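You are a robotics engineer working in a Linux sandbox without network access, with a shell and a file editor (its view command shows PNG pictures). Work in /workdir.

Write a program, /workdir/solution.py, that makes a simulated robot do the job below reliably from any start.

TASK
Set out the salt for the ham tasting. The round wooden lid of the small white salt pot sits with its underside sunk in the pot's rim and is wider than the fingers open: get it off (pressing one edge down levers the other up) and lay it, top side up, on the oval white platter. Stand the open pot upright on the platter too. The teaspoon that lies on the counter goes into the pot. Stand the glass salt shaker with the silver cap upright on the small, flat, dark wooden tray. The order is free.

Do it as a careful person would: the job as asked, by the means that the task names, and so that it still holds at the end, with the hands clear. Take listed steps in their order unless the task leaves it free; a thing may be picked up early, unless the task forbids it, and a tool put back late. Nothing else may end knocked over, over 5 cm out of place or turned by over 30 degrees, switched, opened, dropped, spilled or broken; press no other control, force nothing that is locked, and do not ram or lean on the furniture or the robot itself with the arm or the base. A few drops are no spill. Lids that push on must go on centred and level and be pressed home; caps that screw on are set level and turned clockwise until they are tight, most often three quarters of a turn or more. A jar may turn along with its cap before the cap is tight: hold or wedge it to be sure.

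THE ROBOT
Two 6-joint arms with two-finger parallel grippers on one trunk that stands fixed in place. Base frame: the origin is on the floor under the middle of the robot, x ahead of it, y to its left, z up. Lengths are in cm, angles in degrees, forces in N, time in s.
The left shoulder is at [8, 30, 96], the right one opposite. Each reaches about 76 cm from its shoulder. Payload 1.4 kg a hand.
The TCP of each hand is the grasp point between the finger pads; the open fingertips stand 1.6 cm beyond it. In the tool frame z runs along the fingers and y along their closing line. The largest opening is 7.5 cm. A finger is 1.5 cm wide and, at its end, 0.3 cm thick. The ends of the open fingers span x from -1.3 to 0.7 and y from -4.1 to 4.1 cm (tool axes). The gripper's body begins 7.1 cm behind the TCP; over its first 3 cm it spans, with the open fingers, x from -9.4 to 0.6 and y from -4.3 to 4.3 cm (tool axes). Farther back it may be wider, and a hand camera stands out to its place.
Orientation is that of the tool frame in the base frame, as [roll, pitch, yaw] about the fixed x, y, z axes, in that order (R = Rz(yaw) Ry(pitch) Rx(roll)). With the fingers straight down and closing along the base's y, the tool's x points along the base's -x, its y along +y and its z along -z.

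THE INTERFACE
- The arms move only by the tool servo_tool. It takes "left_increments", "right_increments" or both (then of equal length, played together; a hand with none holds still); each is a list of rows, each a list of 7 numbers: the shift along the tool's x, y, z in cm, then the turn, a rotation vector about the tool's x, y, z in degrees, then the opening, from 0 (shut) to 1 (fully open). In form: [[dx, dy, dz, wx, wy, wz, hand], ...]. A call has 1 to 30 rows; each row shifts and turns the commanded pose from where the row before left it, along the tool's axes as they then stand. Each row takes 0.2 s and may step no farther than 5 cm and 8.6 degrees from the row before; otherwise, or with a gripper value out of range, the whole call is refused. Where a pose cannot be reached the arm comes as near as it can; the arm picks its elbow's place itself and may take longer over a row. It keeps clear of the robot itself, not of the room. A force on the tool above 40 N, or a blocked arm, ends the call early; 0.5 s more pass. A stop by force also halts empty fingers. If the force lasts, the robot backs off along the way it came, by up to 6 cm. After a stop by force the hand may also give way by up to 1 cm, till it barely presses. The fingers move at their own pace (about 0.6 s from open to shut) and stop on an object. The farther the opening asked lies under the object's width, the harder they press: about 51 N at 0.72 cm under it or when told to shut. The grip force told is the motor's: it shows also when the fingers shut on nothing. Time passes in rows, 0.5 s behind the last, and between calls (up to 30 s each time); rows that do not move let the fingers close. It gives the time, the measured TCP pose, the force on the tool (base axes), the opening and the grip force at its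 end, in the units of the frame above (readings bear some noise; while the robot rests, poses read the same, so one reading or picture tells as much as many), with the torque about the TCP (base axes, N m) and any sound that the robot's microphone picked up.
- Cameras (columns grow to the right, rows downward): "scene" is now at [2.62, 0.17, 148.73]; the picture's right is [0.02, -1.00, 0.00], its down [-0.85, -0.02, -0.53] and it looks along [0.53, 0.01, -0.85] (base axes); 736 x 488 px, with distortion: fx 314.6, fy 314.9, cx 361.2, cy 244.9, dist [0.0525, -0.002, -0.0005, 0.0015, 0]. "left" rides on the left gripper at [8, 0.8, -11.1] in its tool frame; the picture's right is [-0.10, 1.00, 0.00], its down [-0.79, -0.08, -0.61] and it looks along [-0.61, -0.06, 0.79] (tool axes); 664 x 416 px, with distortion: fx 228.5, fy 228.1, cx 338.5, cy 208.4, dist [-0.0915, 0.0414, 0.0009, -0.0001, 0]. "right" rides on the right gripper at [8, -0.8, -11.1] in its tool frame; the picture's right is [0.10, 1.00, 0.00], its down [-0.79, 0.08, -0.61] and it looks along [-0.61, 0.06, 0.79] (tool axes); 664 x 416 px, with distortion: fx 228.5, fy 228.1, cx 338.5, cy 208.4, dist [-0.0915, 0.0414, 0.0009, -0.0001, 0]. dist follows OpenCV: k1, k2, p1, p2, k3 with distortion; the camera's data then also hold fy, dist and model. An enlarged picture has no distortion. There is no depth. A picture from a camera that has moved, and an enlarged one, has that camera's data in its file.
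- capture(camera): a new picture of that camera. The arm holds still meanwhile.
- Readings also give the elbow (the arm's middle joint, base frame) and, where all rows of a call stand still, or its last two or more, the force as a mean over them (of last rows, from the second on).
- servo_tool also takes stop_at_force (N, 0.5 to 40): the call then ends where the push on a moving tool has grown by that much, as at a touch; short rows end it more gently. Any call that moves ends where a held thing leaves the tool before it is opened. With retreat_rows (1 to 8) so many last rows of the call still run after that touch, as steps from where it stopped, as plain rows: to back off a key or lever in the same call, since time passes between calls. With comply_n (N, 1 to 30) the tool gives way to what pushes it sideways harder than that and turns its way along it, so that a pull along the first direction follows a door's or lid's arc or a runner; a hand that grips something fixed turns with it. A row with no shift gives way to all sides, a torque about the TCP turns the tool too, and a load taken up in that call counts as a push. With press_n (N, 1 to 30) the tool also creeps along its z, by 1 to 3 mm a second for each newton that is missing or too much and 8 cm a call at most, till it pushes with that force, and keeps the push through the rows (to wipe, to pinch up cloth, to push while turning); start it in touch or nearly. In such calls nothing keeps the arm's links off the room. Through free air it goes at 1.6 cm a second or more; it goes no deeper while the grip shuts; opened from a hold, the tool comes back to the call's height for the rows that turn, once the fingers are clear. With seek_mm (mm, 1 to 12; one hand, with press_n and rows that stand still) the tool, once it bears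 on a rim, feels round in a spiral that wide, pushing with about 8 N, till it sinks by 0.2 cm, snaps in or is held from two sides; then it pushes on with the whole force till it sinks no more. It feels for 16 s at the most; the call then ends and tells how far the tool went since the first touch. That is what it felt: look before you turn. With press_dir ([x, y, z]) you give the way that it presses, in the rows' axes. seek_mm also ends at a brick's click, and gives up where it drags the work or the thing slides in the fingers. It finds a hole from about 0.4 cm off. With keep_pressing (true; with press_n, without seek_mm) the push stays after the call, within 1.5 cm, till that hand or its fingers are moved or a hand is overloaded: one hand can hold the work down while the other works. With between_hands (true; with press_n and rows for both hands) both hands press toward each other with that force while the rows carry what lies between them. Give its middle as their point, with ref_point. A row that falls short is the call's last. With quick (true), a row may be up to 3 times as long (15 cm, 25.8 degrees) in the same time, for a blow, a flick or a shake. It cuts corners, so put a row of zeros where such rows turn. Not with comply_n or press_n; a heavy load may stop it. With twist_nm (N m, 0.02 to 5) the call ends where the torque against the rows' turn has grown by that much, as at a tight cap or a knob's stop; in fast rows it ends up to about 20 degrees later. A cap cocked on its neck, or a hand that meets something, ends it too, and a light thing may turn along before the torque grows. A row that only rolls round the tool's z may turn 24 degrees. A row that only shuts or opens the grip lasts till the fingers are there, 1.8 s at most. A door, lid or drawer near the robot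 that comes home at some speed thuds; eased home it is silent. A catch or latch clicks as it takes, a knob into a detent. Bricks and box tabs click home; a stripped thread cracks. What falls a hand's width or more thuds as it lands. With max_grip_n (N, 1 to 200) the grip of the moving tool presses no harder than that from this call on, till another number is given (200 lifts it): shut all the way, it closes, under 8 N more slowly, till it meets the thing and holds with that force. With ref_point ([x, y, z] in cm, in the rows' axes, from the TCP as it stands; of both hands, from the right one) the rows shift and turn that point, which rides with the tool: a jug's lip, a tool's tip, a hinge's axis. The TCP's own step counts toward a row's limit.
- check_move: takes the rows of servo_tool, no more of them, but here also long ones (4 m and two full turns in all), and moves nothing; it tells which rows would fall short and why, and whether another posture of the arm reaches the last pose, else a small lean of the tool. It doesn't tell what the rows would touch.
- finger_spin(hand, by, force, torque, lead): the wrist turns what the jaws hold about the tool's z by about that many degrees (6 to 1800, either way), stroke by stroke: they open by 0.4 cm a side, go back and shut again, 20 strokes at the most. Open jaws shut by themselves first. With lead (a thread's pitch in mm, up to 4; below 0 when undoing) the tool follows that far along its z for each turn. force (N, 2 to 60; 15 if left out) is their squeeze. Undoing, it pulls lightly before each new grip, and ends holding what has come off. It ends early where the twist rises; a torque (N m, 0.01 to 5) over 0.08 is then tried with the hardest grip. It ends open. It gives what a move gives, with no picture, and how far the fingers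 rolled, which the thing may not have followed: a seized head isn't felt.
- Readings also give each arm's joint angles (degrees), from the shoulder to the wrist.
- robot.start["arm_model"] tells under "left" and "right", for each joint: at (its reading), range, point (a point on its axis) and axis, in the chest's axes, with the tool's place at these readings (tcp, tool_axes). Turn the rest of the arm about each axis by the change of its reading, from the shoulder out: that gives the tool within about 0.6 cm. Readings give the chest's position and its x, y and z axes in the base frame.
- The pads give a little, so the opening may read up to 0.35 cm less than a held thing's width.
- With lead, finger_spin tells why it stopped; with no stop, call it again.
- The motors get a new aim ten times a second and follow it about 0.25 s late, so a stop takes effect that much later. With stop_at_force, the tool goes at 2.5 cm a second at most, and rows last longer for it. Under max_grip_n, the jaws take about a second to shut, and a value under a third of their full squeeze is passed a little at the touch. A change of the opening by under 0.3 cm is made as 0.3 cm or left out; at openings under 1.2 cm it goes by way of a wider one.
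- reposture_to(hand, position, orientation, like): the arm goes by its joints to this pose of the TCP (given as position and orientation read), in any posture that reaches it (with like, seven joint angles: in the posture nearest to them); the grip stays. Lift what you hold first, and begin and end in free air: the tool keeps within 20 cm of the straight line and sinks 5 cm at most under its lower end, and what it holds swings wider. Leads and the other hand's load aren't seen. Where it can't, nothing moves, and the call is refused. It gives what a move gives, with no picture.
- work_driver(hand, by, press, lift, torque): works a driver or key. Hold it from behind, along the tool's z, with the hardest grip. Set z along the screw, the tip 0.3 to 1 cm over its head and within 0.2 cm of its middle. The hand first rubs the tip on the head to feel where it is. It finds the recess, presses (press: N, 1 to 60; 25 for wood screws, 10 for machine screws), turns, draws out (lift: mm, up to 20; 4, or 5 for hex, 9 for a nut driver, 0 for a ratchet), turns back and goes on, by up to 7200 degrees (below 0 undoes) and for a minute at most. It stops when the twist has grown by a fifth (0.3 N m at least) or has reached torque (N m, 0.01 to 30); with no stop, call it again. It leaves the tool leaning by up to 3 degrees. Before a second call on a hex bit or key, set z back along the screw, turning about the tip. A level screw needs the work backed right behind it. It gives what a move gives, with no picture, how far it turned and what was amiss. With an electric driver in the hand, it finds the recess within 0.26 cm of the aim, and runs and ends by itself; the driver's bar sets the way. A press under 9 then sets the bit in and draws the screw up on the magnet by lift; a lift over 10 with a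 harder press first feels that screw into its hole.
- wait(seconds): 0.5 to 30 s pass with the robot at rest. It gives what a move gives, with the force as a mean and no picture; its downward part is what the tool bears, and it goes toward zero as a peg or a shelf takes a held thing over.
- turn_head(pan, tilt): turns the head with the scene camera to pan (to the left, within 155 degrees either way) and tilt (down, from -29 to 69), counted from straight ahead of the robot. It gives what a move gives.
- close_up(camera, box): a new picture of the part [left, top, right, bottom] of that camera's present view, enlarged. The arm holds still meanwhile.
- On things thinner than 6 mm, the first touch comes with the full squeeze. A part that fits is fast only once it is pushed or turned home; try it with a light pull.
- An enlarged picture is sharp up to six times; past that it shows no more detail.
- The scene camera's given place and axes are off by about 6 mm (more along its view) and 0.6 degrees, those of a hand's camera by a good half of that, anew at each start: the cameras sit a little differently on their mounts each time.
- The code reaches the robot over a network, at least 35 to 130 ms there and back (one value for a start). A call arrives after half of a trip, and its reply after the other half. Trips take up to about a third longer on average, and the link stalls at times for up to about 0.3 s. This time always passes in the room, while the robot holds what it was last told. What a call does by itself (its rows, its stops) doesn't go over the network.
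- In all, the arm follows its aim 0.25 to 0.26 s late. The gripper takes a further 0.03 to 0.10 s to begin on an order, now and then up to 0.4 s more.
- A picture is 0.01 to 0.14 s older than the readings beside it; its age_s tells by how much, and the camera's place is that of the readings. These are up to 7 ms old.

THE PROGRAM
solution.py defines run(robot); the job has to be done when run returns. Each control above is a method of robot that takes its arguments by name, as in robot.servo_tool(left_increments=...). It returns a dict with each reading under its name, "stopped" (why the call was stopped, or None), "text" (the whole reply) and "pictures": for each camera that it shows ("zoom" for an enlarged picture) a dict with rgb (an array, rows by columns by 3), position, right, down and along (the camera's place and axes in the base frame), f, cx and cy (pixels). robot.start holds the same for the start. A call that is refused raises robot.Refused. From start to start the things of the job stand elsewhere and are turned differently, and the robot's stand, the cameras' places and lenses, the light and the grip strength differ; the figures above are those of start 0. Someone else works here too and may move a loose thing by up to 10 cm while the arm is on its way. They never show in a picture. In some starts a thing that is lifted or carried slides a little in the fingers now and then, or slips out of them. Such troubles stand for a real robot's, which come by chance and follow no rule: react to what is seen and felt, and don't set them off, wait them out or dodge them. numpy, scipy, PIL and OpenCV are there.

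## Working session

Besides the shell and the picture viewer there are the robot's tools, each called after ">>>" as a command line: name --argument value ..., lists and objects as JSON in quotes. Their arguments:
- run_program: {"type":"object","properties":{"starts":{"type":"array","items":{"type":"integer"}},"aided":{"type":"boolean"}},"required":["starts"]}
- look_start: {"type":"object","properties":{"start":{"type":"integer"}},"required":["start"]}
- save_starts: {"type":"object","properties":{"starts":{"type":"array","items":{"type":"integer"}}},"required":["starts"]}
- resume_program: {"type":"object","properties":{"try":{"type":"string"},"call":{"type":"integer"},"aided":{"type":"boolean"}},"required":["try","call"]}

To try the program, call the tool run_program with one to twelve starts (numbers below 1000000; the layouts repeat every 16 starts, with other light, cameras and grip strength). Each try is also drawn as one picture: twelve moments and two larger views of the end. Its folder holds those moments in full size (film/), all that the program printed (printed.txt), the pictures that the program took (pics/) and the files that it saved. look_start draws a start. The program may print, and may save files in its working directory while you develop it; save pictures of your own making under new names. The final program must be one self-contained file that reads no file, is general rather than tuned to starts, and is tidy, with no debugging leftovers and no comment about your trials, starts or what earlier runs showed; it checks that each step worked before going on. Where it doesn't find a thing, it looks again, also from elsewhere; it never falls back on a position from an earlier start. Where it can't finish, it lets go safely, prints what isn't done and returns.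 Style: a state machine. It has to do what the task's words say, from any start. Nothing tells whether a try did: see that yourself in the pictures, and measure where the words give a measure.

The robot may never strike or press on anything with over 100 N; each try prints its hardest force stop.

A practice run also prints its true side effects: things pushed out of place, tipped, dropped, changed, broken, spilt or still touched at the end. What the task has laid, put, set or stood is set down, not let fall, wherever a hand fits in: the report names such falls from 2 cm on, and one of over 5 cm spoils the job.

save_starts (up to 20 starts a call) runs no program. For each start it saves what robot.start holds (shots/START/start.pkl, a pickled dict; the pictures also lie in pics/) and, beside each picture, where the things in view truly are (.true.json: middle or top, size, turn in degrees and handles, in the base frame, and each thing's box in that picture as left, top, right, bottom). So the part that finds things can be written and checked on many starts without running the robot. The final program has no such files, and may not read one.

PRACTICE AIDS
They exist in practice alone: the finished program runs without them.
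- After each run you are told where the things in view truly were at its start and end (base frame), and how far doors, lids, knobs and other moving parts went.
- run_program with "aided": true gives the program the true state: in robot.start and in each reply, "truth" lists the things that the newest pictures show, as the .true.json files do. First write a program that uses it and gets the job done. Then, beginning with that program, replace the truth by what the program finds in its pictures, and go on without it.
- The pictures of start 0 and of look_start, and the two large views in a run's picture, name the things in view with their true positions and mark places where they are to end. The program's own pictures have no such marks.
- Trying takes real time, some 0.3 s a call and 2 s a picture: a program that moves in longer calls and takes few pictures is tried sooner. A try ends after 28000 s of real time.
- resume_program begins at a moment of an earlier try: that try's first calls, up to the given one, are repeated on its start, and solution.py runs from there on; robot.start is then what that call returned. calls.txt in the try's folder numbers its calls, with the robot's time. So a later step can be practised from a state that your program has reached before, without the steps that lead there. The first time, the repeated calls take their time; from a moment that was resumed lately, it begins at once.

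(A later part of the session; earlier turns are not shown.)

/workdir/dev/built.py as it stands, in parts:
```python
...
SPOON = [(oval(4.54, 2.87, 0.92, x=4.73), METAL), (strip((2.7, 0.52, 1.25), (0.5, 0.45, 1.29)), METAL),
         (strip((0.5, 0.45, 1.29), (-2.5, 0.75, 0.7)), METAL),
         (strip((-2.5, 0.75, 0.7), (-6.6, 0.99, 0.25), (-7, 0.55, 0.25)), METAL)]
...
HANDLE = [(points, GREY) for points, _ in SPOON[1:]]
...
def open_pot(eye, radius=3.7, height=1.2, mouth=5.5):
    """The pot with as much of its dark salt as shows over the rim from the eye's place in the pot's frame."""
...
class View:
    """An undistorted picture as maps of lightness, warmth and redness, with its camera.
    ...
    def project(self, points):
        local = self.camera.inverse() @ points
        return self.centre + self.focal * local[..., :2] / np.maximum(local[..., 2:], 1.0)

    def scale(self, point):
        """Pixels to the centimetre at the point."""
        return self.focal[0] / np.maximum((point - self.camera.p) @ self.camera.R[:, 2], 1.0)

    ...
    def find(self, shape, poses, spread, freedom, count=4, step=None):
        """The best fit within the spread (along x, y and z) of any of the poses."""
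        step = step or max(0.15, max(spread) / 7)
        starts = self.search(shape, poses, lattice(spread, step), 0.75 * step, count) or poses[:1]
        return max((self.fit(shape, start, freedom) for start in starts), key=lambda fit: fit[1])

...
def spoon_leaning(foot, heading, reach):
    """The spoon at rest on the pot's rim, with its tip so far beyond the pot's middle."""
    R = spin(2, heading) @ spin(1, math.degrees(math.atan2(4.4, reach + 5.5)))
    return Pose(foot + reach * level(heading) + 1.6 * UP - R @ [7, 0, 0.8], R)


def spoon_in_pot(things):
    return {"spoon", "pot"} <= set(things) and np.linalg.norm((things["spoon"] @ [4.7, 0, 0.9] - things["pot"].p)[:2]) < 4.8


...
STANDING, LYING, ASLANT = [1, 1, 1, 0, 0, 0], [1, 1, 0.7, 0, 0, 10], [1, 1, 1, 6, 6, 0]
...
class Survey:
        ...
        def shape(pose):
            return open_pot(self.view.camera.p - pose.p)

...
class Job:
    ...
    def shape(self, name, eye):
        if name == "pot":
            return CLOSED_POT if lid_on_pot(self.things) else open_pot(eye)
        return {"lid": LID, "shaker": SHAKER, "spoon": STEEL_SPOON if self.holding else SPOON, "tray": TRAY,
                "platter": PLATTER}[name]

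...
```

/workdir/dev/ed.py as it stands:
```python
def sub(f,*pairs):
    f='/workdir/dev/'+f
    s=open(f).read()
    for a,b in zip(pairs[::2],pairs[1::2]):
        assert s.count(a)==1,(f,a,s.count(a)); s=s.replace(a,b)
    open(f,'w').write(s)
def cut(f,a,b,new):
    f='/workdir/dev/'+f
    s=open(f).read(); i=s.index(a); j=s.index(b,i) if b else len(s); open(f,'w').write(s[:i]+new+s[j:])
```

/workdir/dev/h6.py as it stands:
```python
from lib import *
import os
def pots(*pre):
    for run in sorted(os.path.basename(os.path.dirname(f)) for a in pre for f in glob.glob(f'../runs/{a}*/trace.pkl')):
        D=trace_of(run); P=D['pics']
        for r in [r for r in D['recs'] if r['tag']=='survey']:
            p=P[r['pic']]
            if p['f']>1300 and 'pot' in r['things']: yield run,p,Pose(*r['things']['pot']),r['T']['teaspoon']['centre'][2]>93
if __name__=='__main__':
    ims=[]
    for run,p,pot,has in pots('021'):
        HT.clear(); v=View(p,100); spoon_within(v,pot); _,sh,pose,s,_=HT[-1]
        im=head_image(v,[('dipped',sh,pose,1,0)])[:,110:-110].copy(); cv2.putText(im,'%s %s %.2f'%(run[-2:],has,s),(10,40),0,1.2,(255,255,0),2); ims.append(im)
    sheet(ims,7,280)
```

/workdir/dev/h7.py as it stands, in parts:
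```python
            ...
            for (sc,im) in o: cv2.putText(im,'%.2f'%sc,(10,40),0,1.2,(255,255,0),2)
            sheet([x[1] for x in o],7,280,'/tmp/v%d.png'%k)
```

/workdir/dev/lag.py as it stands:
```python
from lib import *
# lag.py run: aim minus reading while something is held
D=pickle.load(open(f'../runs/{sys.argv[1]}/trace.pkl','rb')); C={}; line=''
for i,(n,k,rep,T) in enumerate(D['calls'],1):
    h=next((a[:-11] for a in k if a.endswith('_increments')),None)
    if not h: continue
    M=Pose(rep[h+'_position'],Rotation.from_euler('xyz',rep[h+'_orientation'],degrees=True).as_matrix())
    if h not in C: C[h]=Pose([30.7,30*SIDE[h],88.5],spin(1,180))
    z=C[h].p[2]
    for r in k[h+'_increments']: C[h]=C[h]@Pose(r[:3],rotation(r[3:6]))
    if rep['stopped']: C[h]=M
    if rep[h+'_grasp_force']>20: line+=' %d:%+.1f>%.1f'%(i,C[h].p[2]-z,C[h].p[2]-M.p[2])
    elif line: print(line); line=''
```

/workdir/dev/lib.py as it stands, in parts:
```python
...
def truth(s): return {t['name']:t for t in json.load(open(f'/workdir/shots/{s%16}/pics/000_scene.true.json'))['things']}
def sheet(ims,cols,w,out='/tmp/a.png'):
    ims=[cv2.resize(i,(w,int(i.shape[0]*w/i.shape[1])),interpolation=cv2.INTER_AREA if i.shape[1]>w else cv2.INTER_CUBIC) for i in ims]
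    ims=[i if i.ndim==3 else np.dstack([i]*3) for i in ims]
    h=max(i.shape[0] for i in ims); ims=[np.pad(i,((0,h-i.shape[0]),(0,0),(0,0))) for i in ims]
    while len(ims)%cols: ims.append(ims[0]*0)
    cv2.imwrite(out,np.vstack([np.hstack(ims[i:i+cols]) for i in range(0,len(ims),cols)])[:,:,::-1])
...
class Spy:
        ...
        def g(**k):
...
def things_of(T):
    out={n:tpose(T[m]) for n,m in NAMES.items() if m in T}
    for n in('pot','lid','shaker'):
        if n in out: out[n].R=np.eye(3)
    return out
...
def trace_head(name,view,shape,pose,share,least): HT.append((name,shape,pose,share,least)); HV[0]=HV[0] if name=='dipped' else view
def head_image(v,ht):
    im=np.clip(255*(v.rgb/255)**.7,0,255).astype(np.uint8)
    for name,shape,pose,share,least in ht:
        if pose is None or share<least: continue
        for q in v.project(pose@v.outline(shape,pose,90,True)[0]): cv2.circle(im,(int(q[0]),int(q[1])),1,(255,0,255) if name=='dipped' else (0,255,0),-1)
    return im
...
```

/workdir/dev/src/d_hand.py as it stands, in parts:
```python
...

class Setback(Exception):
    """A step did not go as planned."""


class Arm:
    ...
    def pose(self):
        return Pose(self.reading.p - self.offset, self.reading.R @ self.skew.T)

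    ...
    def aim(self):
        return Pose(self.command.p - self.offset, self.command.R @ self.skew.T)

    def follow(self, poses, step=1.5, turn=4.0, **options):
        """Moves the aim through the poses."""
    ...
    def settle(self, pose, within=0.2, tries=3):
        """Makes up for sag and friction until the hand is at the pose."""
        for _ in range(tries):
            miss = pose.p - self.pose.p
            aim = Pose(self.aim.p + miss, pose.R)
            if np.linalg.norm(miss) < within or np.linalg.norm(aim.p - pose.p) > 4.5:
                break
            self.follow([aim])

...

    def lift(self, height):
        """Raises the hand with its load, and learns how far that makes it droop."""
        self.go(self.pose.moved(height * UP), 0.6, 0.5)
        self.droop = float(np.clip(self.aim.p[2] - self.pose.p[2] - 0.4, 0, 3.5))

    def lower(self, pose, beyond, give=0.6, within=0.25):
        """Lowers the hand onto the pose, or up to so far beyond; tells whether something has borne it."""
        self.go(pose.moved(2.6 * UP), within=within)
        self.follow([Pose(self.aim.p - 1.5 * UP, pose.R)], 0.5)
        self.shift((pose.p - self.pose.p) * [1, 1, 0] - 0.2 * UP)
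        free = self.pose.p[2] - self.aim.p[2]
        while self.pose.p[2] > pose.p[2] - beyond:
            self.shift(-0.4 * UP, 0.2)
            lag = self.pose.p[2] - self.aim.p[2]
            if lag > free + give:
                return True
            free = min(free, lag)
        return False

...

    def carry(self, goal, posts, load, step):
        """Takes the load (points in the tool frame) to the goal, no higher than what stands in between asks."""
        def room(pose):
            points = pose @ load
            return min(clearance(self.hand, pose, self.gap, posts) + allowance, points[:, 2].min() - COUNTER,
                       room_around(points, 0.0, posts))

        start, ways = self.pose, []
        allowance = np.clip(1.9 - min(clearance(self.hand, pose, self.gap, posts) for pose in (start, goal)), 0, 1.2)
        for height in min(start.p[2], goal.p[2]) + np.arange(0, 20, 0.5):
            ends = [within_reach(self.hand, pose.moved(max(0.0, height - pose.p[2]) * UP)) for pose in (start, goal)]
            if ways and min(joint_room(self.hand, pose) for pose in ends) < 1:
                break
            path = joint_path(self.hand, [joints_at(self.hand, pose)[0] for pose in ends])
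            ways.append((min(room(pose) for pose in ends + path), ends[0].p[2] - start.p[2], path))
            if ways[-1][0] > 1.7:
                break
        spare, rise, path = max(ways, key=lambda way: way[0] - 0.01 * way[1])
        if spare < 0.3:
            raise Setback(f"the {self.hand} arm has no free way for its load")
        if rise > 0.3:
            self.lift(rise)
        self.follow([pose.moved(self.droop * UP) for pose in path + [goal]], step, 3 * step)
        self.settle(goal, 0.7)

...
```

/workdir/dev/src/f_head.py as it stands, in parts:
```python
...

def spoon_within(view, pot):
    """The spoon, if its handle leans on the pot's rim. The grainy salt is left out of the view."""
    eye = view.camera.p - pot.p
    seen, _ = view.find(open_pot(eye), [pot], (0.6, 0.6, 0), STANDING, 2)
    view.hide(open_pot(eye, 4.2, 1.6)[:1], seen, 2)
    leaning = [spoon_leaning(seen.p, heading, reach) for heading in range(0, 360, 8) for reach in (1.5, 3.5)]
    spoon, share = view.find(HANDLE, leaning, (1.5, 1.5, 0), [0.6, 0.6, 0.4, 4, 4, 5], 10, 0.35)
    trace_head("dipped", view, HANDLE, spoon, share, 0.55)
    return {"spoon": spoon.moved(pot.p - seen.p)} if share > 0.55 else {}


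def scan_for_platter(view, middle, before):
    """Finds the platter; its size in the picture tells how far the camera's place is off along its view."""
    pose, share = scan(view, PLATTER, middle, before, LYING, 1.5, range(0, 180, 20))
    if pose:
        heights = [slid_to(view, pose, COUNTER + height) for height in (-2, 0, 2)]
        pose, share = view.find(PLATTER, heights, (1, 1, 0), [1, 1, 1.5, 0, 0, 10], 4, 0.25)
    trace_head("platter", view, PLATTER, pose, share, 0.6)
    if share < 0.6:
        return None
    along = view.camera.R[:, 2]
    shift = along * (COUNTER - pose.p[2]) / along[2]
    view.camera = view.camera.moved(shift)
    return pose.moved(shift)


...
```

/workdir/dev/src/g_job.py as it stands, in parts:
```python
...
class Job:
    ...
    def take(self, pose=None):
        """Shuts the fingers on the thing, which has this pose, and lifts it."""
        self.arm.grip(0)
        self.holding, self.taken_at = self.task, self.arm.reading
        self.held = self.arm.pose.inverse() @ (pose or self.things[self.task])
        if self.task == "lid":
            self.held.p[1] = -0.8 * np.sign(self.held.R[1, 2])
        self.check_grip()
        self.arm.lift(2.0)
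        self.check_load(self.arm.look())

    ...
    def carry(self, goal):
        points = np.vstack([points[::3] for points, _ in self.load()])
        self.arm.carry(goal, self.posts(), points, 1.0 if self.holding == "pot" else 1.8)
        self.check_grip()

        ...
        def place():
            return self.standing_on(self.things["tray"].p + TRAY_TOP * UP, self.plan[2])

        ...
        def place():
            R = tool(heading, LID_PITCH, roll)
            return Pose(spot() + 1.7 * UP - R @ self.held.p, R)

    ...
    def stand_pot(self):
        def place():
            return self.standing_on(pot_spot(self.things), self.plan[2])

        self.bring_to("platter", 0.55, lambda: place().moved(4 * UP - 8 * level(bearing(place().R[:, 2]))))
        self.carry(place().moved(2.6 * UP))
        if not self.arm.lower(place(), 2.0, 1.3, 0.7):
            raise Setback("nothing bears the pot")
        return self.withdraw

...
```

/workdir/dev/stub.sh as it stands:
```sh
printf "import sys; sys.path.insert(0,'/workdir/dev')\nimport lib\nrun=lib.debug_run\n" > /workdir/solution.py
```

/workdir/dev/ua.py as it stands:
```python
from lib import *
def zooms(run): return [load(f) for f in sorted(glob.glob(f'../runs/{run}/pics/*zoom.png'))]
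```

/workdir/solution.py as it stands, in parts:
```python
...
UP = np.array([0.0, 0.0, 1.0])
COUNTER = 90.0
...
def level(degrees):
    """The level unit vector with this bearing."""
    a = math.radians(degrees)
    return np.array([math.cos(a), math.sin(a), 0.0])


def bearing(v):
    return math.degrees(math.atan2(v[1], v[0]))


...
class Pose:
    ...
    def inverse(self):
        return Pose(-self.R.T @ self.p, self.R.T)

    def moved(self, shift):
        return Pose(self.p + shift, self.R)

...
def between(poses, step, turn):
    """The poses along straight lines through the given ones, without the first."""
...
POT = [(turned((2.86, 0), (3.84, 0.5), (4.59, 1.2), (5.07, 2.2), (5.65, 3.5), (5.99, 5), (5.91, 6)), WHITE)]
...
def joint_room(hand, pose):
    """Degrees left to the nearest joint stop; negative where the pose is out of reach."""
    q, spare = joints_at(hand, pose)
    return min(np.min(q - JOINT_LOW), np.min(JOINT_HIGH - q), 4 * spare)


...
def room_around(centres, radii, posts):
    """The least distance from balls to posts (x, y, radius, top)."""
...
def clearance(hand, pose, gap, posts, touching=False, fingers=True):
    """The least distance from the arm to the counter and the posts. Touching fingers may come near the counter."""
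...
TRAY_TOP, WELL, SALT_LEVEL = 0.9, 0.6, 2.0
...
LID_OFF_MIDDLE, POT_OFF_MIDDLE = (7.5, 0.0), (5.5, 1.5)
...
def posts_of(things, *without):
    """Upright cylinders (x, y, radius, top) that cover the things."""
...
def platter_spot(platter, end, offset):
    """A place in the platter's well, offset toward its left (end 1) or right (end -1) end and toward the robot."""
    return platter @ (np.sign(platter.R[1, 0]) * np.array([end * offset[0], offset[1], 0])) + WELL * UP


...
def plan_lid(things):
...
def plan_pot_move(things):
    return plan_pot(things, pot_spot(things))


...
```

```bash
cd /workdir/dev; cp ../solution.py /workdir/dev/solution_024.py; python - <<'E'
from ed import *
cut('src/d_hand.py','    def lift(self, height):','    def lower(','''    def bear(self, poses, step):
        """Takes a load through the poses, a few rows at a time, and aims the higher the more the hand droops."""
        path = between([self.pose] + poses, step, 3 * step)
        for first in range(0, len(path), 9):
            part = path[first:first + 9]
            for _ in range(3):
                self.follow([pose.moved(self.droop * UP) for pose in part], 1.1 * step, 3.3 * step)
                short, part = part[-1].p[2] - self.pose.p[2], part[-1:]
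                if short < 0.5 or self.droop >= MOST_LAG:
                    break
                self.droop = min(self.droop + short, MOST_LAG)

''')
sub('src/d_hand.py','np.linalg.norm(aim.p - pose.p) > 4.5','np.linalg.norm(aim.p - pose.p) > MOST_LAG',
'class Setback(Exception):','''MOST_LAG = 4.5


class Setback(Exception):''',
'def carry(self, goal, posts, load, step):','def carry(self, goal, posts, load, heavy):',
'''            return min(clearance(self.hand, pose, self.gap, posts) + allowance, points[:, 2].min() - COUNTER,
                       room_around(points, 0.0, posts))

        start, ways = self.pose, []
''','''            return min(clearance(self.hand, pose, self.gap, posts) + allowance + sag, points[:, 2].min() - COUNTER,
                       room_around(points, 0.0, posts))

        start, ways = self.pose, []
        step, sag = (1.0, 0.9) if heavy else (1.8, 0.0)
''',
'if ways[-1][0] > 1.7:','if ways[-1][0] > 1.7 + sag:',
'''        if rise > 0.3:
            self.lift(rise)
        self.follow([pose.moved(self.droop * UP) for pose in path + [goal]], step, 3 * step)
''','''        if raised.p[2] > start.p[2] + 0.3:
            self.bear([raised], 0.6)
        self.bear(path + [goal], step)
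''',
'ends[0].p[2] - start.p[2], path))','ends[0], path))',
'spare, rise, path = max(ways, key=lambda way: way[0] - 0.01 * way[1])','spare, raised, path = max(ways, key=lambda way: way[0] - 0.01 * way[1].p[2])')
sub('src/g_job.py','self.arm.lift(2.0)','self.arm.bear([self.arm.pose.moved(2 * UP)], 0.6)',
'points, 1.0 if self.holding == "pot" else 1.8)','points, self.holding == "pot")',
'place().moved(4 * UP - 8 * level','place().moved(5 * UP - 8 * level')
E
grep -n "lift" src/*.py; python - <<'E'
import sys; sys.path.insert(0,'/workdir/dev')
from lib import *
for s in range(16):
    th=things_of(truth(s)); m,pl=plan_lid(th); end=pl[4]
    th['lid']=Pose(platter_spot(th['platter'],end,LID_OFF_MIDDLE)); th['shaker']=th['tray'].moved(TRAY_TOP*UP)
    del th['spoon']
    m,(hand,g,p)=plan_pot_move(th)
    held=g.inverse()@th['pot']; load=held@POT[0][0][::3]; posts=posts_of(th,'pot')
    look=p.moved(5*UP-8*level(bearing(p.R[:,2])))
    print(s,hand,'m%.2f'%m,'room look %.0f look+4 %.0f place+6.6 %.0f grasp+9 %.0f'%(joint_room(hand,look),joint_room(hand,look.moved(4*UP)),joint_room(hand,p.moved(6.6*UP)),joint_room(hand,g.moved(9*UP))),'load room %.1f %.1f'%(room_around(look@load,0,posts),room_around(p.moved(2.6*UP)@load,0,posts)), 'pitch %.0f'%math.degrees(math.asin(-p.R[2,2])))
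E
```

```text
src/d_hand.py:107:        for lifts in sorted(itertools.product((0, 10, 22, 38), repeat=2), key=sum):
src/d_hand.py:108:            over = [np.maximum(q - [0, lift, 0, 0, 0, 0], JOINT_LOW + 4) for q, lift in zip((start, end), lifts)]
src/g_job.py:66:        """Shuts the fingers on the thing, which has this pose, and lifts it."""
0 left m0.21 room look 31 look+4 22 place+6.6 0 grasp+9 51 load room 2.9 1.9 pitch 41
1 left m0.31 room look 29 look+4 21 place+6.6 5 grasp+9 51 load room 2.9 1.9 pitch 41
2 left m0.45 room look 36 look+4 26 place+6.6 6 grasp+9 51 load room 2.9 1.9 pitch 46
3 right m0.16 room look 27 look+4 18 place+6.6 2 grasp+9 15 load room 2.9 1.9 pitch 41
4 right m0.41 room look 41 look+4 32 place+6.6 11 grasp+9 7 load room 2.9 1.9 pitch 41
5 left m0.39 room look 35 look+4 26 place+6.6 5 grasp+9 60 load room 2.9 1.9 pitch 41
6 right m0.39 room look 31 look+4 22 place+6.6 1 grasp+9 8 load room 2.9 1.9 pitch 41
7 left m0.45 room look 37 look+4 28 place+6.6 7 grasp+9 51 load room 2.9 1.9 pitch 46
8 right m0.44 room look 31 look+4 21 place+6.6 2 grasp+9 22 load room 2.9 1.9 pitch 46
9 left m0.46 room look 30 look+4 21 place+6.6 1 grasp+9 51 load room 2.9 1.9 pitch 46
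10 right m0.19 room look 30 look+4 21 place+6.6 6 grasp+9 41 load room 2.9 1.9 pitch 41
11 right m0.31 room look 29 look+4 20 place+6.6 5 grasp+9 24 load room 2.9 1.9 pitch 41
12 left m0.22 room look 26 look+4 17 place+6.6 1 grasp+9 51 load room 2.9 1.9 pitch 41
13 right m-0.02 room look 28 look+4 19 place+6.6 -3 grasp+9 3 load room 2.9 1.9 pitch 41
14 right m0.31 room look 30 look+4 21 place+6.6 5 grasp+9 25 load room 2.9 1.9 pitch 41
15 left m0.31 room look 29 look+4 20 place+6.6 4 grasp+9 51 load room 2.9 1.9 pitch 41
```

```bash
cd /workdir/dev; cat > h8.py <<'E'
from ua import *
import os
# last close-up of the pot in each unaided run
ims=[]
for run in sorted(os.path.basename(d) for d in glob.glob('../runs/024*')):
    Z=[z for z in zooms(run) if z['f']>1300]
    for z in (Z[0],Z[-1]):
        im=z['rgb'][:,110:-110].copy(); cv2.putText(im,run[-3:],(10,40),0,1.2,(255,255,0),2); ims.append(im)
sheet(ims,6,320)
E
python h8.py
```

```text
(no output)
```

View /tmp/a.png

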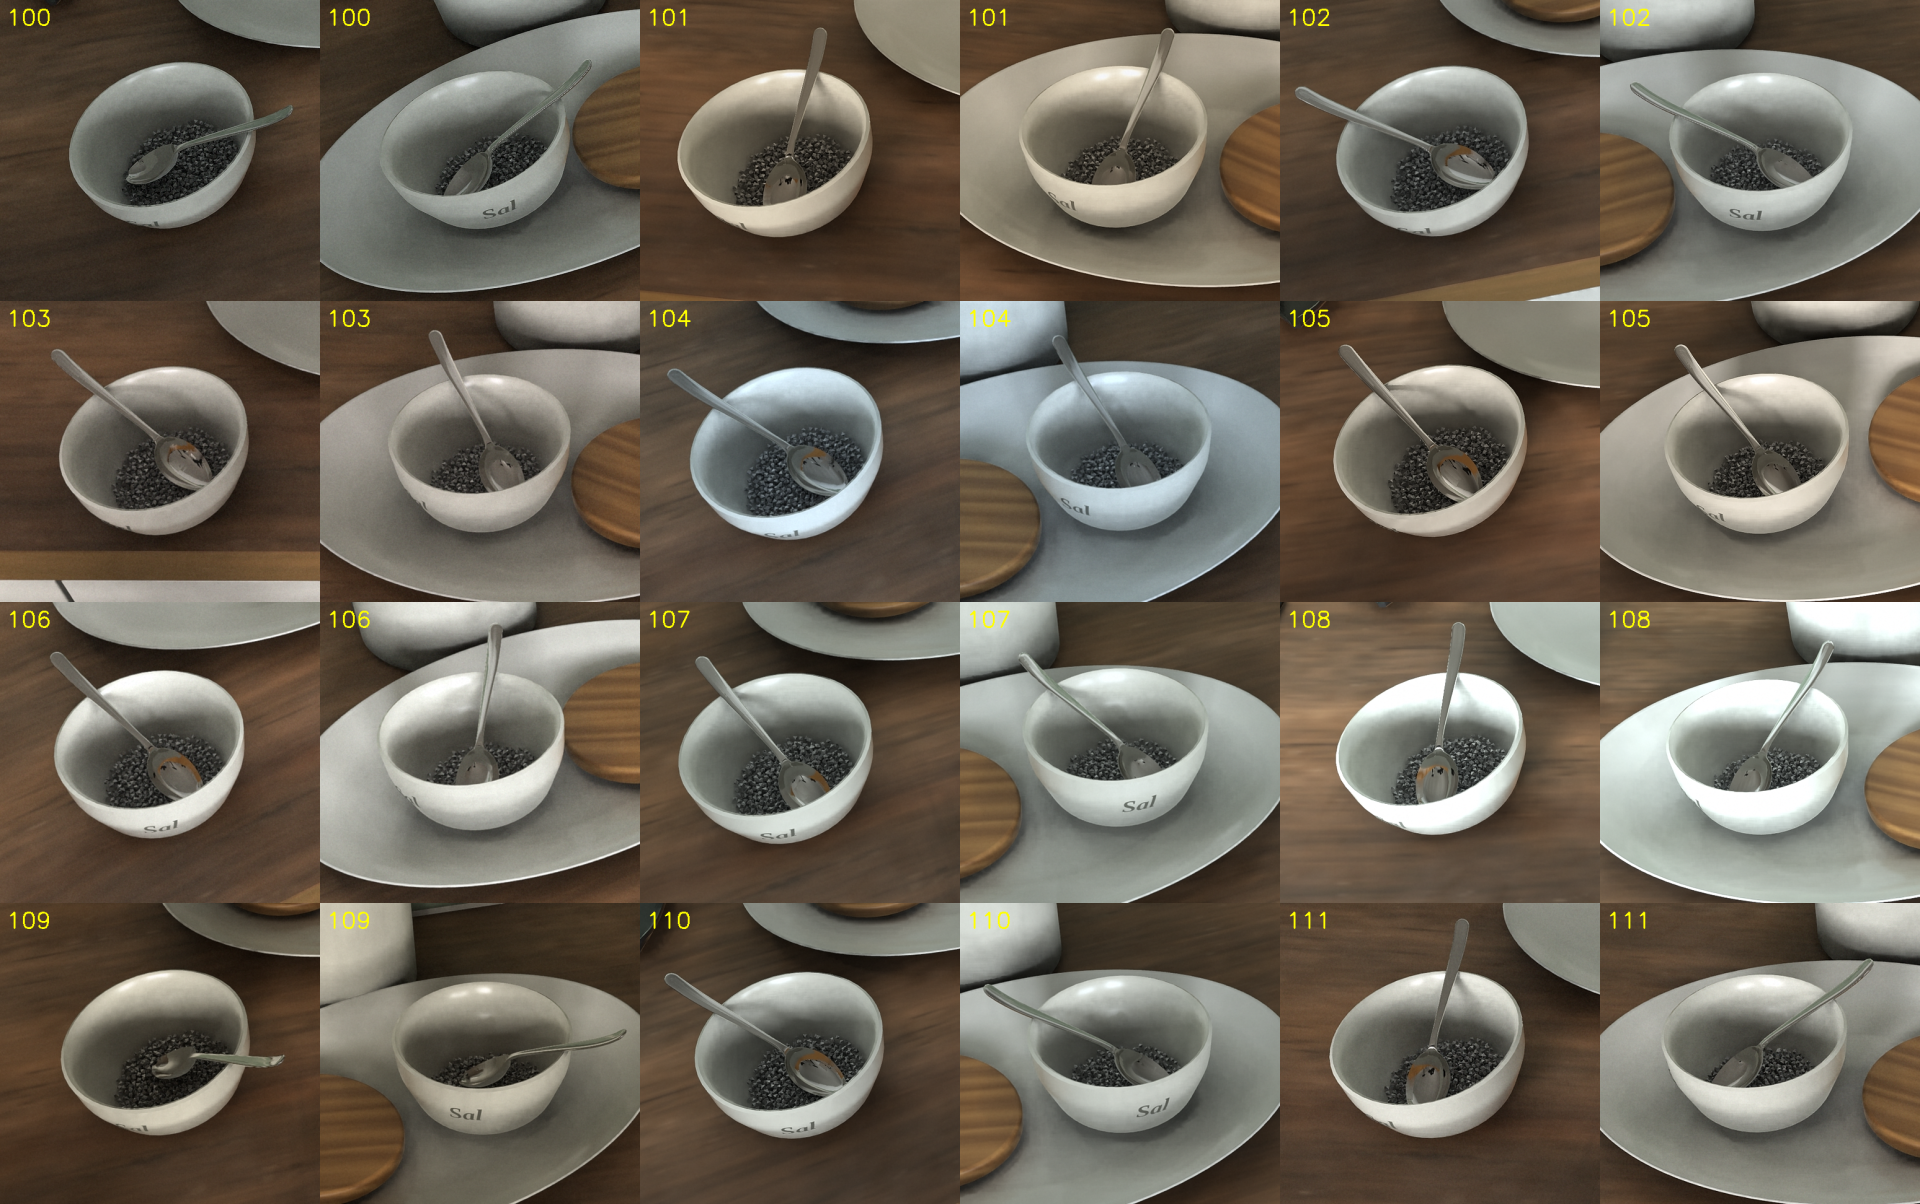

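```bash
cd /workdir/dev; cat > h9.py <<'E'
from ua import *
from h6 import pots
import os, multiprocessing as mp
cv2.setNumThreads(1)
S=list(pots('021','022'))
for run in sorted(os.path.basename(d) for d in glob.glob('../runs/024*')):
    Z=[z for z in zooms(run) if z['f']>1300]
    for k,z in enumerate((Z[0],Z[-1])):
        v=View(z); ray=v.camera.R@np.r_[(np.array(v.rgb.shape[1::-1])/2-v.centre)/v.focal,1]; h=94+.6*k
        p=v.camera.p+ray*(h-v.camera.p[2])/ray[2]-4*UP
        seen,_=v.find(open_pot(v.camera.p-p),[Pose(p)],(2,2,0),STANDING,2)
        S.append((run,z,seen,True))
def within(p,pot,var):
    k,hide,btint,tint,need=var
    p=dict(p); v=View(p,need); eye=v.camera.p-pot.p
    seen,_=v.find(open_pot(eye),[pot],(.6,.6,0),STANDING,2)
    if k:
        v2=View(dict(p,rgb=cv2.morphologyEx(cv2.GaussianBlur(p['rgb'],(0,0),.7),cv2.MORPH_OPEN,cv2.getStructuringElement(cv2.MORPH_ELLIPSE,(k,k)))),need)
        keep=v.usable.copy(); v.hide(open_pot(eye,4.2,1.6)[:1],seen,2); salt=v.usable<keep; v.maps[salt]=v2.maps[salt]; v.usable=keep
    if hide: v.hide(open_pot(eye,4.2,1.6)[:1],seen,2)
    tint=np.array(tint,float); sh=[(q,tint) for q,_ in SPOON[1:]]
    if btint: sh=[(SPOON[0][0],np.array(btint,float))]+sh
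    lean=[spoon_leaning(seen.p,h,r) for h in range(0,360,8) for r in (1.5,3.5)]
    sp,s=v.find(sh,lean,(1.5,1.5,0),[.6,.6,.4,4,4,5],10,.35)
    return s,head_image(v,[('dipped',sh,sp,1,0)])[:,110:-110].copy()
V=[(0,1,None,[0,-15,0,8],85),(7,0,[3,0,0,0],[0,-15,0,8],85),(11,0,[3,0,0,0],[0,-15,0,8],85),(11,0,[3,0,0,0],[0,-8,0,10],85)]
def one(a): return within(S[a[0]][1],S[a[0]][2],V[a[1]])
if __name__=='__main__':
    has=np.array([s[3] for s in S]); print(has.sum(),(~has).sum())
    with mp.Pool(2) as P:
        for k in range(len(V)):
            o=P.map(one,[(i,k) for i in range(len(S))]); s=np.array([x[0] for x in o]); print(k,'true',np.sort(s[has])[:8],'false',np.sort(s[~has])[-5:])
            for (sc,im) in o: cv2.putText(im,'%.2f'%sc,(10,40),0,1.2,(255,255,0),2)
            sheet([o[i][1] for i in list(np.argsort(s+9*~has)[:8])+list(np.argsort(-s+9*has)[:4])],6,320,'/tmp/v%d.png'%k)
E
time python h9.py
```

```text
41 11
0 true [0.39 0.65 0.68 0.72 0.72 0.75 0.76 0.78] false [0.36 0.37 0.4  0.41 0.45]
1 true [0.52 0.56 0.59 0.6  0.62 0.63 0.65 0.65] false [0.42 0.43 0.43 0.45 0.45]
2 true [0.36 0.49 0.54 0.59 0.6  0.64 0.64 0.65] false [0.38 0.39 0.4  0.41 0.43]
3 true [0.36 0.58 0.6  0.6  0.65 0.65 0.66 0.66] false [0.4  0.4  0.4  0.43 0.49]
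real	2m5.351s
user	3m47.035s
sys	0m3.614s
```

```bash
cd /workdir/dev; cat > h10.py <<'E'
from h9 import *
def grain(p,pot):
    v=View(p,85); eye=v.camera.p-pot.p
    seen,_=v.find(open_pot(eye),[pot],(.6,.6,0),STANDING,2)
    keep=v.usable.copy(); v.hide(open_pot(eye,3.3,1.4)[:1],seen,-0); salt=v.usable<keep
    L=v.maps[...,0]; px=v.scale(pot.p)
    rough=cv2.GaussianBlur(np.abs(L-cv2.GaussianBlur(L,(0,0),.1*px)),(0,0),.2*px)
    ref=np.percentile(rough[salt],80); smooth=salt&(rough<.45*ref)
    im=p['rgb'].copy(); im[smooth]=im[smooth]//2+[120,0,0]
    return smooth.sum()/px**2,ref,im[:,110:-110].copy()
o=[grain(s[1],s[2]) for s in S]; has=np.array([s[3] for s in S]); s=np.array([x[0] for x in o])
print('true',np.sort(s[has])[:12],'false',np.sort(s[~has])[-6:]); print(np.sort([x[1] for x in o])[[0,1,-1]])
for (sc,r,im) in o: cv2.putText(im,'%.2f'%sc,(10,40),0,1.2,(255,255,0),2)
sheet([o[i][2] for i in list(np.argsort(s+99*~has)[:8])+list(np.argsort(-s+99*has)[:4])],6,320)
E
python h10.py
```

```text
true [2.12 2.33 2.52 3.38 3.42 3.83 3.93 3.93 3.94 3.94 4.1  4.21] false [0.03 0.03 0.04 0.05 0.06 0.07]
[0.18 0.18 0.29]
```

View /tmp/a.png

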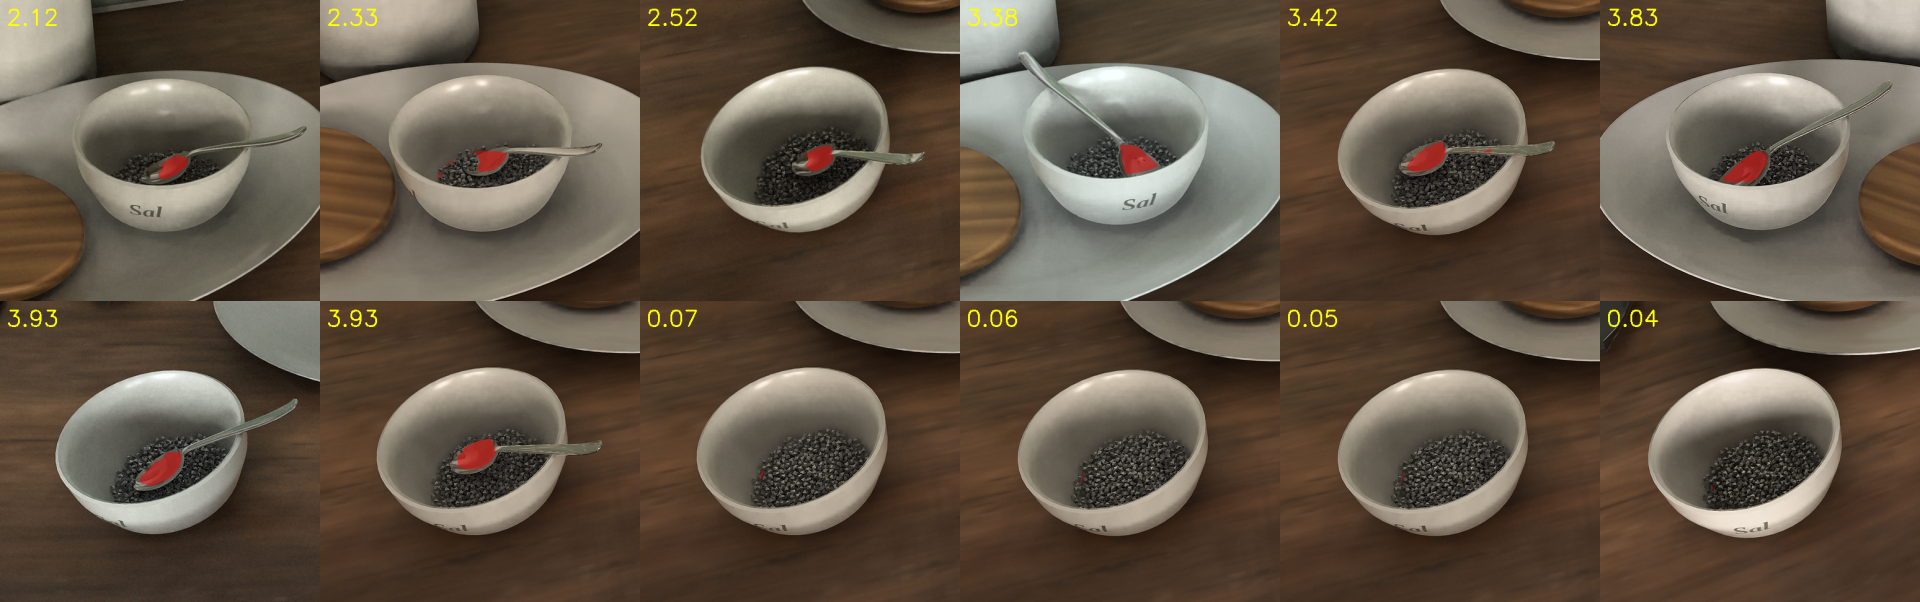

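```bash
cd /workdir/dev; python - <<'E'
from ed import *
cut('src/f_head.py','def spoon_within(','def scan_for_platter','''def smooth_on_salt(view, pot):
    """How many square centimetres of the grainy salt something smooth covers."""
    salt, scale = np.zeros(view.usable.shape, np.uint8), view.scale(pot.p)
    points, _ = open_pot(view.camera.p - pot.p, 3.3, 1.4)[0]
    cv2.fillConvexPoly(salt, cv2.convexHull(view.project(pot @ points).astype(np.int32)), 1)
    lightness = view.maps[..., 0]
    grain = cv2.GaussianBlur(np.abs(lightness - cv2.GaussianBlur(lightness, (0, 0), 0.1 * scale)), (0, 0), 0.2 * scale)
    grain = grain[salt > 0]
    return np.sum(grain < 0.45 * np.percentile(grain, 80)) / scale ** 2 if len(grain) else 0.0


def spoon_within(view, pot):
    """The spoon, if its bowl lies on the salt or its handle leans on the pot's rim."""
    eye = view.camera.p - pot.p
    seen, _ = view.find(open_pot(eye), [pot], (0.6, 0.6, 0), STANDING, 2)
    bowl = smooth_on_salt(view, seen)
    view.hide(open_pot(eye, 4.2, 1.6)[:1], seen, 2)
    leaning = [spoon_leaning(seen.p, heading, reach) for heading in range(0, 360, 8) for reach in (1.5, 3.5)]
    spoon, share = view.find(HANDLE, leaning, (1.5, 1.5, 0), [0.6, 0.6, 0.4, 4, 4, 5], 10, 0.35)
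    trace_head("dipped", view, HANDLE, spoon, share, 0.55)
    if share > 0.55:
        return {"spoon": spoon.moved(pot.p - seen.p)}
    return {"spoon": spoon_leaning(pot.p, bearing(spoon.R[:, 0]), 2.5)} if bowl > 1.2 else {}


''')
E
cat > h11.py <<'E'
from h9 import *
o=[]
for run,p,pot,has in S:
    v=View(p,85); seen,_=v.find(open_pot(v.camera.p-pot.p),[pot],(.6,.6,0),STANDING,2); a=smooth_on_salt(v,seen)
    r=spoon_within(View(p,85),pot); ok=spoon_in_pot(dict(r,pot=pot)); o.append((has,a,ok))
    if ok!=has: print('WRONG',run,a)
o=np.array(o); print(np.sort(o[o[:,0]>0,1])[:4],np.sort(o[o[:,0]==0,1])[-4:])
E
python h11.py; ./stub.sh
```

```text
[2.14 2.39 2.53 3.36] [0.04 0.06 0.06 0.07]
```

>>> run_program --starts '[109,48,51]' --aided true

```text
start 109: the program ran to its end; ended at 272 s after 164 calls; force stops 0; side effects: none; picture: runs/025_start109/film.png
truly, at the start (base frame, cm): salt bowl lid middle [50.0, 9.9, 96.4], turned -90.0 degrees; serving platter middle [69.5, -7.1, 91.4], turned -90.0 degrees; teaspoon middle [45.4, -2.8, 90.7], turned -21.0 degrees; salt bowl middle [50.0, 9.9, 93.0], turned -90.0 degrees; salt shaker middle [43.1, -12.7, 96.1], turned -23.0 degrees; mill tray middle [46.8, -25.9, 90.4], turned 98.0 degrees; salt shaker cap middle [43.1, -12.7, 102.6], turned -23.0 degrees
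truly, at the end (base frame, cm): salt bowl lid middle [70.5, 0.4, 91.8], turned -111.0 degrees; serving platter middle [69.5, -7.1, 91.4], turned -90.0 degrees; teaspoon middle [66.3, -14.5, 95.5], turned 51.0 degrees; salt bowl middle [67.9, -12.0, 93.6], turned -101.0 degrees; salt shaker middle [47.3, -25.5, 97.0], turned -42.0 degrees; mill tray middle [46.8, -25.9, 90.4], turned 98.0 degrees; salt shaker cap middle [47.3, -25.5, 103.5], turned -42.0 degrees
truly, parts that move: hob four zone key slides from 0 (shut) to 2 (open) mm: -0 at the start, -0 to -0 on the way, -0 at the end; hob three zone key slides from 0 (shut) to 2 (open) mm: -0 at the start, -0 to -0 on the way, -0 at the end; hob two zone key slides from 0 (shut) to 2 (open) mm: -0 at the start, -0 to -0 on the way, -0 at the end; linen top drawer slides from 0 (shut) to 410 (open) mm: 0 at the start, 0 to 0 on the way, 0 at the end

start 48: the program ran to its end; ended at 280 s after 176 calls; force stops 0; side effects: none; picture: runs/025_start48/film.png
truly, at the start (base frame, cm): salt bowl lid middle [50.0, 27.6, 96.4], turned -90.0 degrees; serving platter middle [69.5, 10.6, 91.4], turned -90.0 degrees; teaspoon middle [44.4, 5.5, 90.7], turned -119.0 degrees; salt bowl middle [50.0, 27.6, 93.0], turned -90.0 degrees; salt shaker middle [44.8, -12.3, 96.1], turned -1.0 degrees; mill tray middle [50.5, -24.0, 90.4], turned 7.0 degrees; salt shaker cap middle [44.8, -12.3, 102.6], turned -1.0 degrees
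truly, at the end (base frame, cm): salt bowl lid middle [68.7, 3.3, 91.7], turned -106.0 degrees; serving platter middle [69.4, 10.8, 91.4], turned -88.0 degrees; teaspoon middle [71.1, 18.6, 95.6], turned -142.0 degrees; salt bowl middle [68.7, 15.4, 93.6], turned -128.0 degrees; salt shaker middle [50.7, -24.2, 97.0], turned -19.0 degrees; mill tray middle [50.5, -24.0, 90.4], turned 7.0 degrees; hob four zone key middle [45.8, 63.8, 90.6], slid to -0.0 (shut 0.0, open 0.2); hob three zone key middle [45.8, 67.8, 90.6], slid to -0.0 (shut 0.0, open 0.2); hob two zone key middle [45.8, 71.8, 90.6], slid to -0.0 (shut 0.0, open 0.2); salt shaker cap middle [50.7, -24.2, 103.5], turned -19.0 degrees
truly, parts that move: hob four zone key slides from 0 (shut) to 2 (open) mm: -0 at the start, -0 to -0 on the way, -0 at the end; hob three zone key slides from 0 (shut) to 2 (open) mm: -0 at the start, -0 to -0 on the way, -0 at the end; hob two zone key slides from 0 (shut) to 2 (open) mm: -0 at the start, -0 to -0 on the way, -0 at the end; linen top drawer slides from 0 (shut) to 410 (open) mm: 0 at the start, 0 to 0 on the way, 0 at the end

start 51: the program ran to its end; ended at 233 s after 139 calls; force stops 0; side effects: none; picture: runs/025_start51/film.png
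truly, at the start (base frame, cm): salt bowl lid middle [50.0, 4.2, 96.4], turned -90.0 degrees; serving platter middle [69.5, -12.8, 91.4], turned -90.0 degrees; teaspoon middle [44.6, -7.1, 90.7], turned 13.0 degrees; salt bowl middle [50.0, 4.2, 93.0], turned -90.0 degrees; salt shaker middle [52.5, -22.2, 96.1], turned 124.0 degrees; mill tray middle [47.9, -34.8, 90.4], turned -81.0 degrees; salt shaker cap middle [52.5, -22.2, 102.6], turned 124.0 degrees; hob four zone key middle [45.8, 53.8, 90.6], slid to -0.0 (shut 0.0, open 0.2)
truly, at the end (base frame, cm): salt bowl lid middle [70.4, -5.2, 91.7], turned -102.0 degrees; serving platter middle [69.5, -12.8, 91.4], turned -90.0 degrees; teaspoon middle [49.6, -2.5, 90.7], turned 19.0 degrees; salt bowl middle [68.0, -17.6, 93.6], turned -95.0 degrees; salt shaker middle [48.9, -34.6, 97.0], turned 109.0 degrees; mill tray middle [47.9, -34.8, 90.4], turned -81.0 degrees; hob four zone key middle [45.8, 53.8, 90.6], slid to -0.0 (shut 0.0, open 0.2); salt shaker cap middle [48.9, -34.6, 103.5], turned 109.0 degrees; hob three zone key middle [45.8, 57.8, 90.6], slid to -0.0 (shut 0.0, open 0.2); hob two zone key middle [45.8, 61.8, 90.6], slid to -0.0 (shut 0.0, open 0.2); hob one zone key middle [45.8, 65.8, 90.6], slid to -0.0 (shut 0.0, open 0.2); hob plus key middle [45.8, 71.8, 90.6], slid to -0.0 (shut 0.0, open 0.2)
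truly, parts that move: hob four zone key slides from 0 (shut) to 2 (open) mm: -0 at the start, -0 to -0 on the way, -0 at the end; hob three zone key slides from 0 (shut) to 2 (open) mm: -0 at the start, -0 to -0 on the way, -0 at the end; hob two zone key slides from 0 (shut) to 2 (open) mm: -0 at the start, -0 to -0 on the way, -0 at the end; hob one zone key slides from 0 (shut) to 2 (open) mm: -0 at the start, -0 to -0 on the way, -0 at the end; hob plus key slides from 0 (shut) to 2 (open) mm: -0 at the start, -0 to -0 on the way, -0 at the end; hob minus key slides from 0 (shut) to 2 (open) mm: -0 at the start, -0 to -0 on the way, -0 at the end; linen top drawer slides from 0 (shut) to 410 (open) mm: 0 at the start, 0 to 0 on the way, 0 at the end
```

```bash
cd /workdir/dev; grep -v '^$' ../runs/025_start51/printed.txt | cut -c1-250; cp ../runs/025_start51/seq.png /tmp/a.png; for s in 109 48 51; do python lag.py 025_start$s | tail -1; done
```

```text
survey t16 c11 plat 0.86 plat 0.82 shak 0.72 pot 0.84 spoo 0.98 tray 0.82 | err 0.4 0.3 0.2 0.6 0.5/-0 0.6
      bowl [50.   4.2 93. ] t0 |  lid [50.   4.2 96.4] t0 | poon [44.6 -7.1 90.7] t0 | aker [ 52.5 -22.2  96.1] t0 | tray [ 47.9 -34.8  90.4] t0 | tter [ 69.5 -12.8  91.4] t0
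  sight shaker t31 c13 q0.69 d [-0.66 -0.16 -1.21] rot [ 0.  0. -0.] gap 7.51 aker [ 52.5 -22.2  96.1] t0
  sight shaker t34 c16 q0.68 d [ 0.43 -0.22 -0.06] rot [ 0.  0. -0.] gap 7.51 aker [ 52.5 -22.2  96.1] t0
  held shaker t44 c24 q0.85 d [-0.27  0.01  0.22] rot [ 0.  1. -0.] gap 4.44 -> [ 52.  -22.2  97.8] t4 aker [ 51.8 -22.3  97.6] t3
  held shaker t49 c28 q0.92 d [-0.09  0.   -0.01] rot [ 0.  2. -0.] gap 4.44 -> [ 43.9 -34.1  99.6] t4 aker [ 43.7 -34.6  99.5] t1
  sight tray t49 c28 q0.73 d [ 0.23  0.43 -0.03] rot [-1.  1.  1.] gap 4.44 tray [ 47.9 -34.8  90.4] t0
survey t70 c42 plat 0.93 shak 0.86 pot 0.85 spoo 0.99 tray 0.88 | err 0.3 0.3 0.4 0.5 0.5/-0 0.5
      bowl [50.   4.2 93. ] t0 |  lid [50.   4.2 96.4] t0 | poon [44.6 -7.1 90.7] t0 | aker [ 48.9 -34.6  97. ] t0 | tray [ 47.9 -34.8  90.4] t0 | tter [ 69.5 -12.8  91.4] t0
  sight pot t80 c45 q0.93 d [-0.53  0.33 -1.45] rot [-2.  3.  1.] gap 4.00 bowl [50.   4.2 93. ] t0
  sight pot t83 c49 q0.89 d [ 0.09 -0.15  0.  ] rot [-0. -0. -0.] gap 4.00 bowl [50.   4.2 93. ] t0
  held lid t100 c61 q0.73 d [-0.02 -0.16 -0.03] rot [-0. -0. -1.] gap 1.13 -> [ 50.7   4.2 100.4] t18  lid [51.9  5.5 99.5] t21
  held lid t105 c65 q0.55 d [-0.09  0.01  0.07] rot [-1. -1.  0.] gap 1.13 -> [65.2 -7.4 96.6] t16  lid [66.3 -6.3 95.9] t20
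  sight platter t105 c65 q1.00 d [ 0.26 -0.43  0.4 ] rot [-1. -1. -0.] gap 1.13 tter [ 69.5 -12.8  91.4] t0
survey t129 c80 plat 0.93 shak 0.84 pot 0.42- pot 0.81 lid 1.00 spoo 0.98 tray 0.90 | err 0.3 0.3 0.4 0.6 0.5/-0 0.5
      bowl [51.1  4.9 93. ] t0 |  lid [70.4 -5.2 91.7] t4 | poon [44.6 -7.1 90.7] t0 | aker [ 48.9 -34.6  97. ] t0 | tray [ 47.9 -34.8  90.4] t0 | tter [ 69.5 -12.8  91.4] t0
  sight spoon t139 c84 q0.97 d [-0.62 -0.08 -0.17] rot [-1.  2.  2.] gap 3.02 poon [44.6 -7.1 90.7] t0
  sight spoon t144 c89 q0.07 d [0.47 1.79 0.69] rot [ 3. -1.  1.] gap 3.02 poon [49.6 -2.5 90.7] t13
take_spoon: the spoon is not where it was seen
  setback t144 c89 tcp [43.84 -7.68 95.08] lag [-0.26  0.27  0.  ] gap 3.02 poon [49.6 -2.5 90.7] t13
survey t156 c94 plat 0.93 shak 0.84 pot 0.42- pot 0.81 lid 1.00 spoo 0.95 tray 0.85 | err 0.3 0.3 0.4 0.6 0.5/2 0.5
      bowl [51.1  4.9 93. ] t0 |  lid [70.4 -5.2 91.7] t4 | poon [49.6 -2.5 90.7] t13 | aker [ 48.9 -34.6  97. ] t0 | tray [ 47.9 -34.8  90.4] t0 | tter [ 69.5 -12.8  91.4] t0
  sight pot t172 c98 q0.97 d [ 0.13 -0.46 -0.85] rot [-1.  2. -0.] gap 3.57 bowl [51.1  4.9 93. ] t0
  sight pot t174 c100 q0.95 d [ 0.03 -0.08  0.02] rot [ 0.  0. -0.] gap 3.57 bowl [51.1  4.9 93. ] t0
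  held pot t188 c112 q0.81 d [-0.12  0.2   0.61] rot [ 0. -0.  7.] gap 0.96 -> [50.6  4.3 93.7] t6 bowl [50.1  4.6 93.8] t5
  held pot t202 c121 q0.66 d [-0.18 -0.14 -0.2 ] rot [-0. -2.  0.] gap 0.96 -> [ 60.7 -21.1  99.2] t2 bowl [ 60.3 -20.8  99.3] t2
  sight platter t202 c121 q1.00 d [-0.56  0.7   0.12] rot [ 0. -0.  1.] gap 0.96 tter [ 69.5 -12.8  91.4] t0
survey t231 c138 plat 0.96 shak 0.84 pot 0.41- pot 0.86 lid 1.00 spoo 0.88 tray 0.92 | err 0.2 0.3 0.4 0.6 0.5/3 0.2
      bowl [ 68.  -17.6  93.6] t0 |  lid [70.4 -5.2 91.7] t4 | poon [49.6 -2.5 90.7] t13 | aker [ 48.9 -34.6  97. ] t0 | tray [ 47.9 -34.8  90.4] t0 | tter [ 69.5 -12.8  91.4] t0
Not done: the spoon is not in the pot
 137:+0.0>0.3 138:+1.3>1.5 139:+1.8>1.6 141:+3.4>2.9 142:+1.4>3.0 143:+0.2>2.9 144:+0.1>2.8 145:-0.0>3.0 146:-0.1>2.9 147:-0.2>1.7 148:-1.2>1.4 150:+1.1>1.7 151:-2.3>1.6 152:-1.4>2.2 153:+0.0>2.2 154:-1.5>1.9 155:-0.2>1.9 156:-0.4>1.6 157:-0.4>1.3 158:-0.4>1.0 159:-0.4>0.6
 150:+0.0>-0.7 151:+2.5>1.2 152:+1.3>2.4 153:+1.2>2.4 155:+3.5>2.1 156:+0.3>1.9 157:+0.1>2.0 158:-0.3>1.8 160:+1.5>1.7 161:+0.2>1.7 162:-3.2>3.9 163:+1.7>1.4 164:-2.5>1.4 165:+0.0>1.5 166:-1.5>1.9 167:-0.2>1.6 168:-0.4>1.2 169:-0.4>0.9 170:-0.4>0.5 171:-0.4>0.1
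 109:+0.0>-0.9 110:+2.7>1.5 111:+1.6>2.0 113:+4.5>1.5 114:+0.1>2.8 115:+1.3>2.6 116:+0.1>2.9 117:+0.0>3.0 118:-0.6>3.0 119:-0.0>2.0 120:-0.9>1.5 122:+0.3>2.0 123:-2.0>2.3 124:-0.6>2.2 125:+0.0>2.2 126:-1.5>1.8 127:-0.2>2.0 128:-0.4>1.6 129:-0.4>1.6 130:-0.4>1.8 131:-0.4>1.5 132:-0.4>1.1 133:-0.4>0.8 134:-0.4>0.4
```

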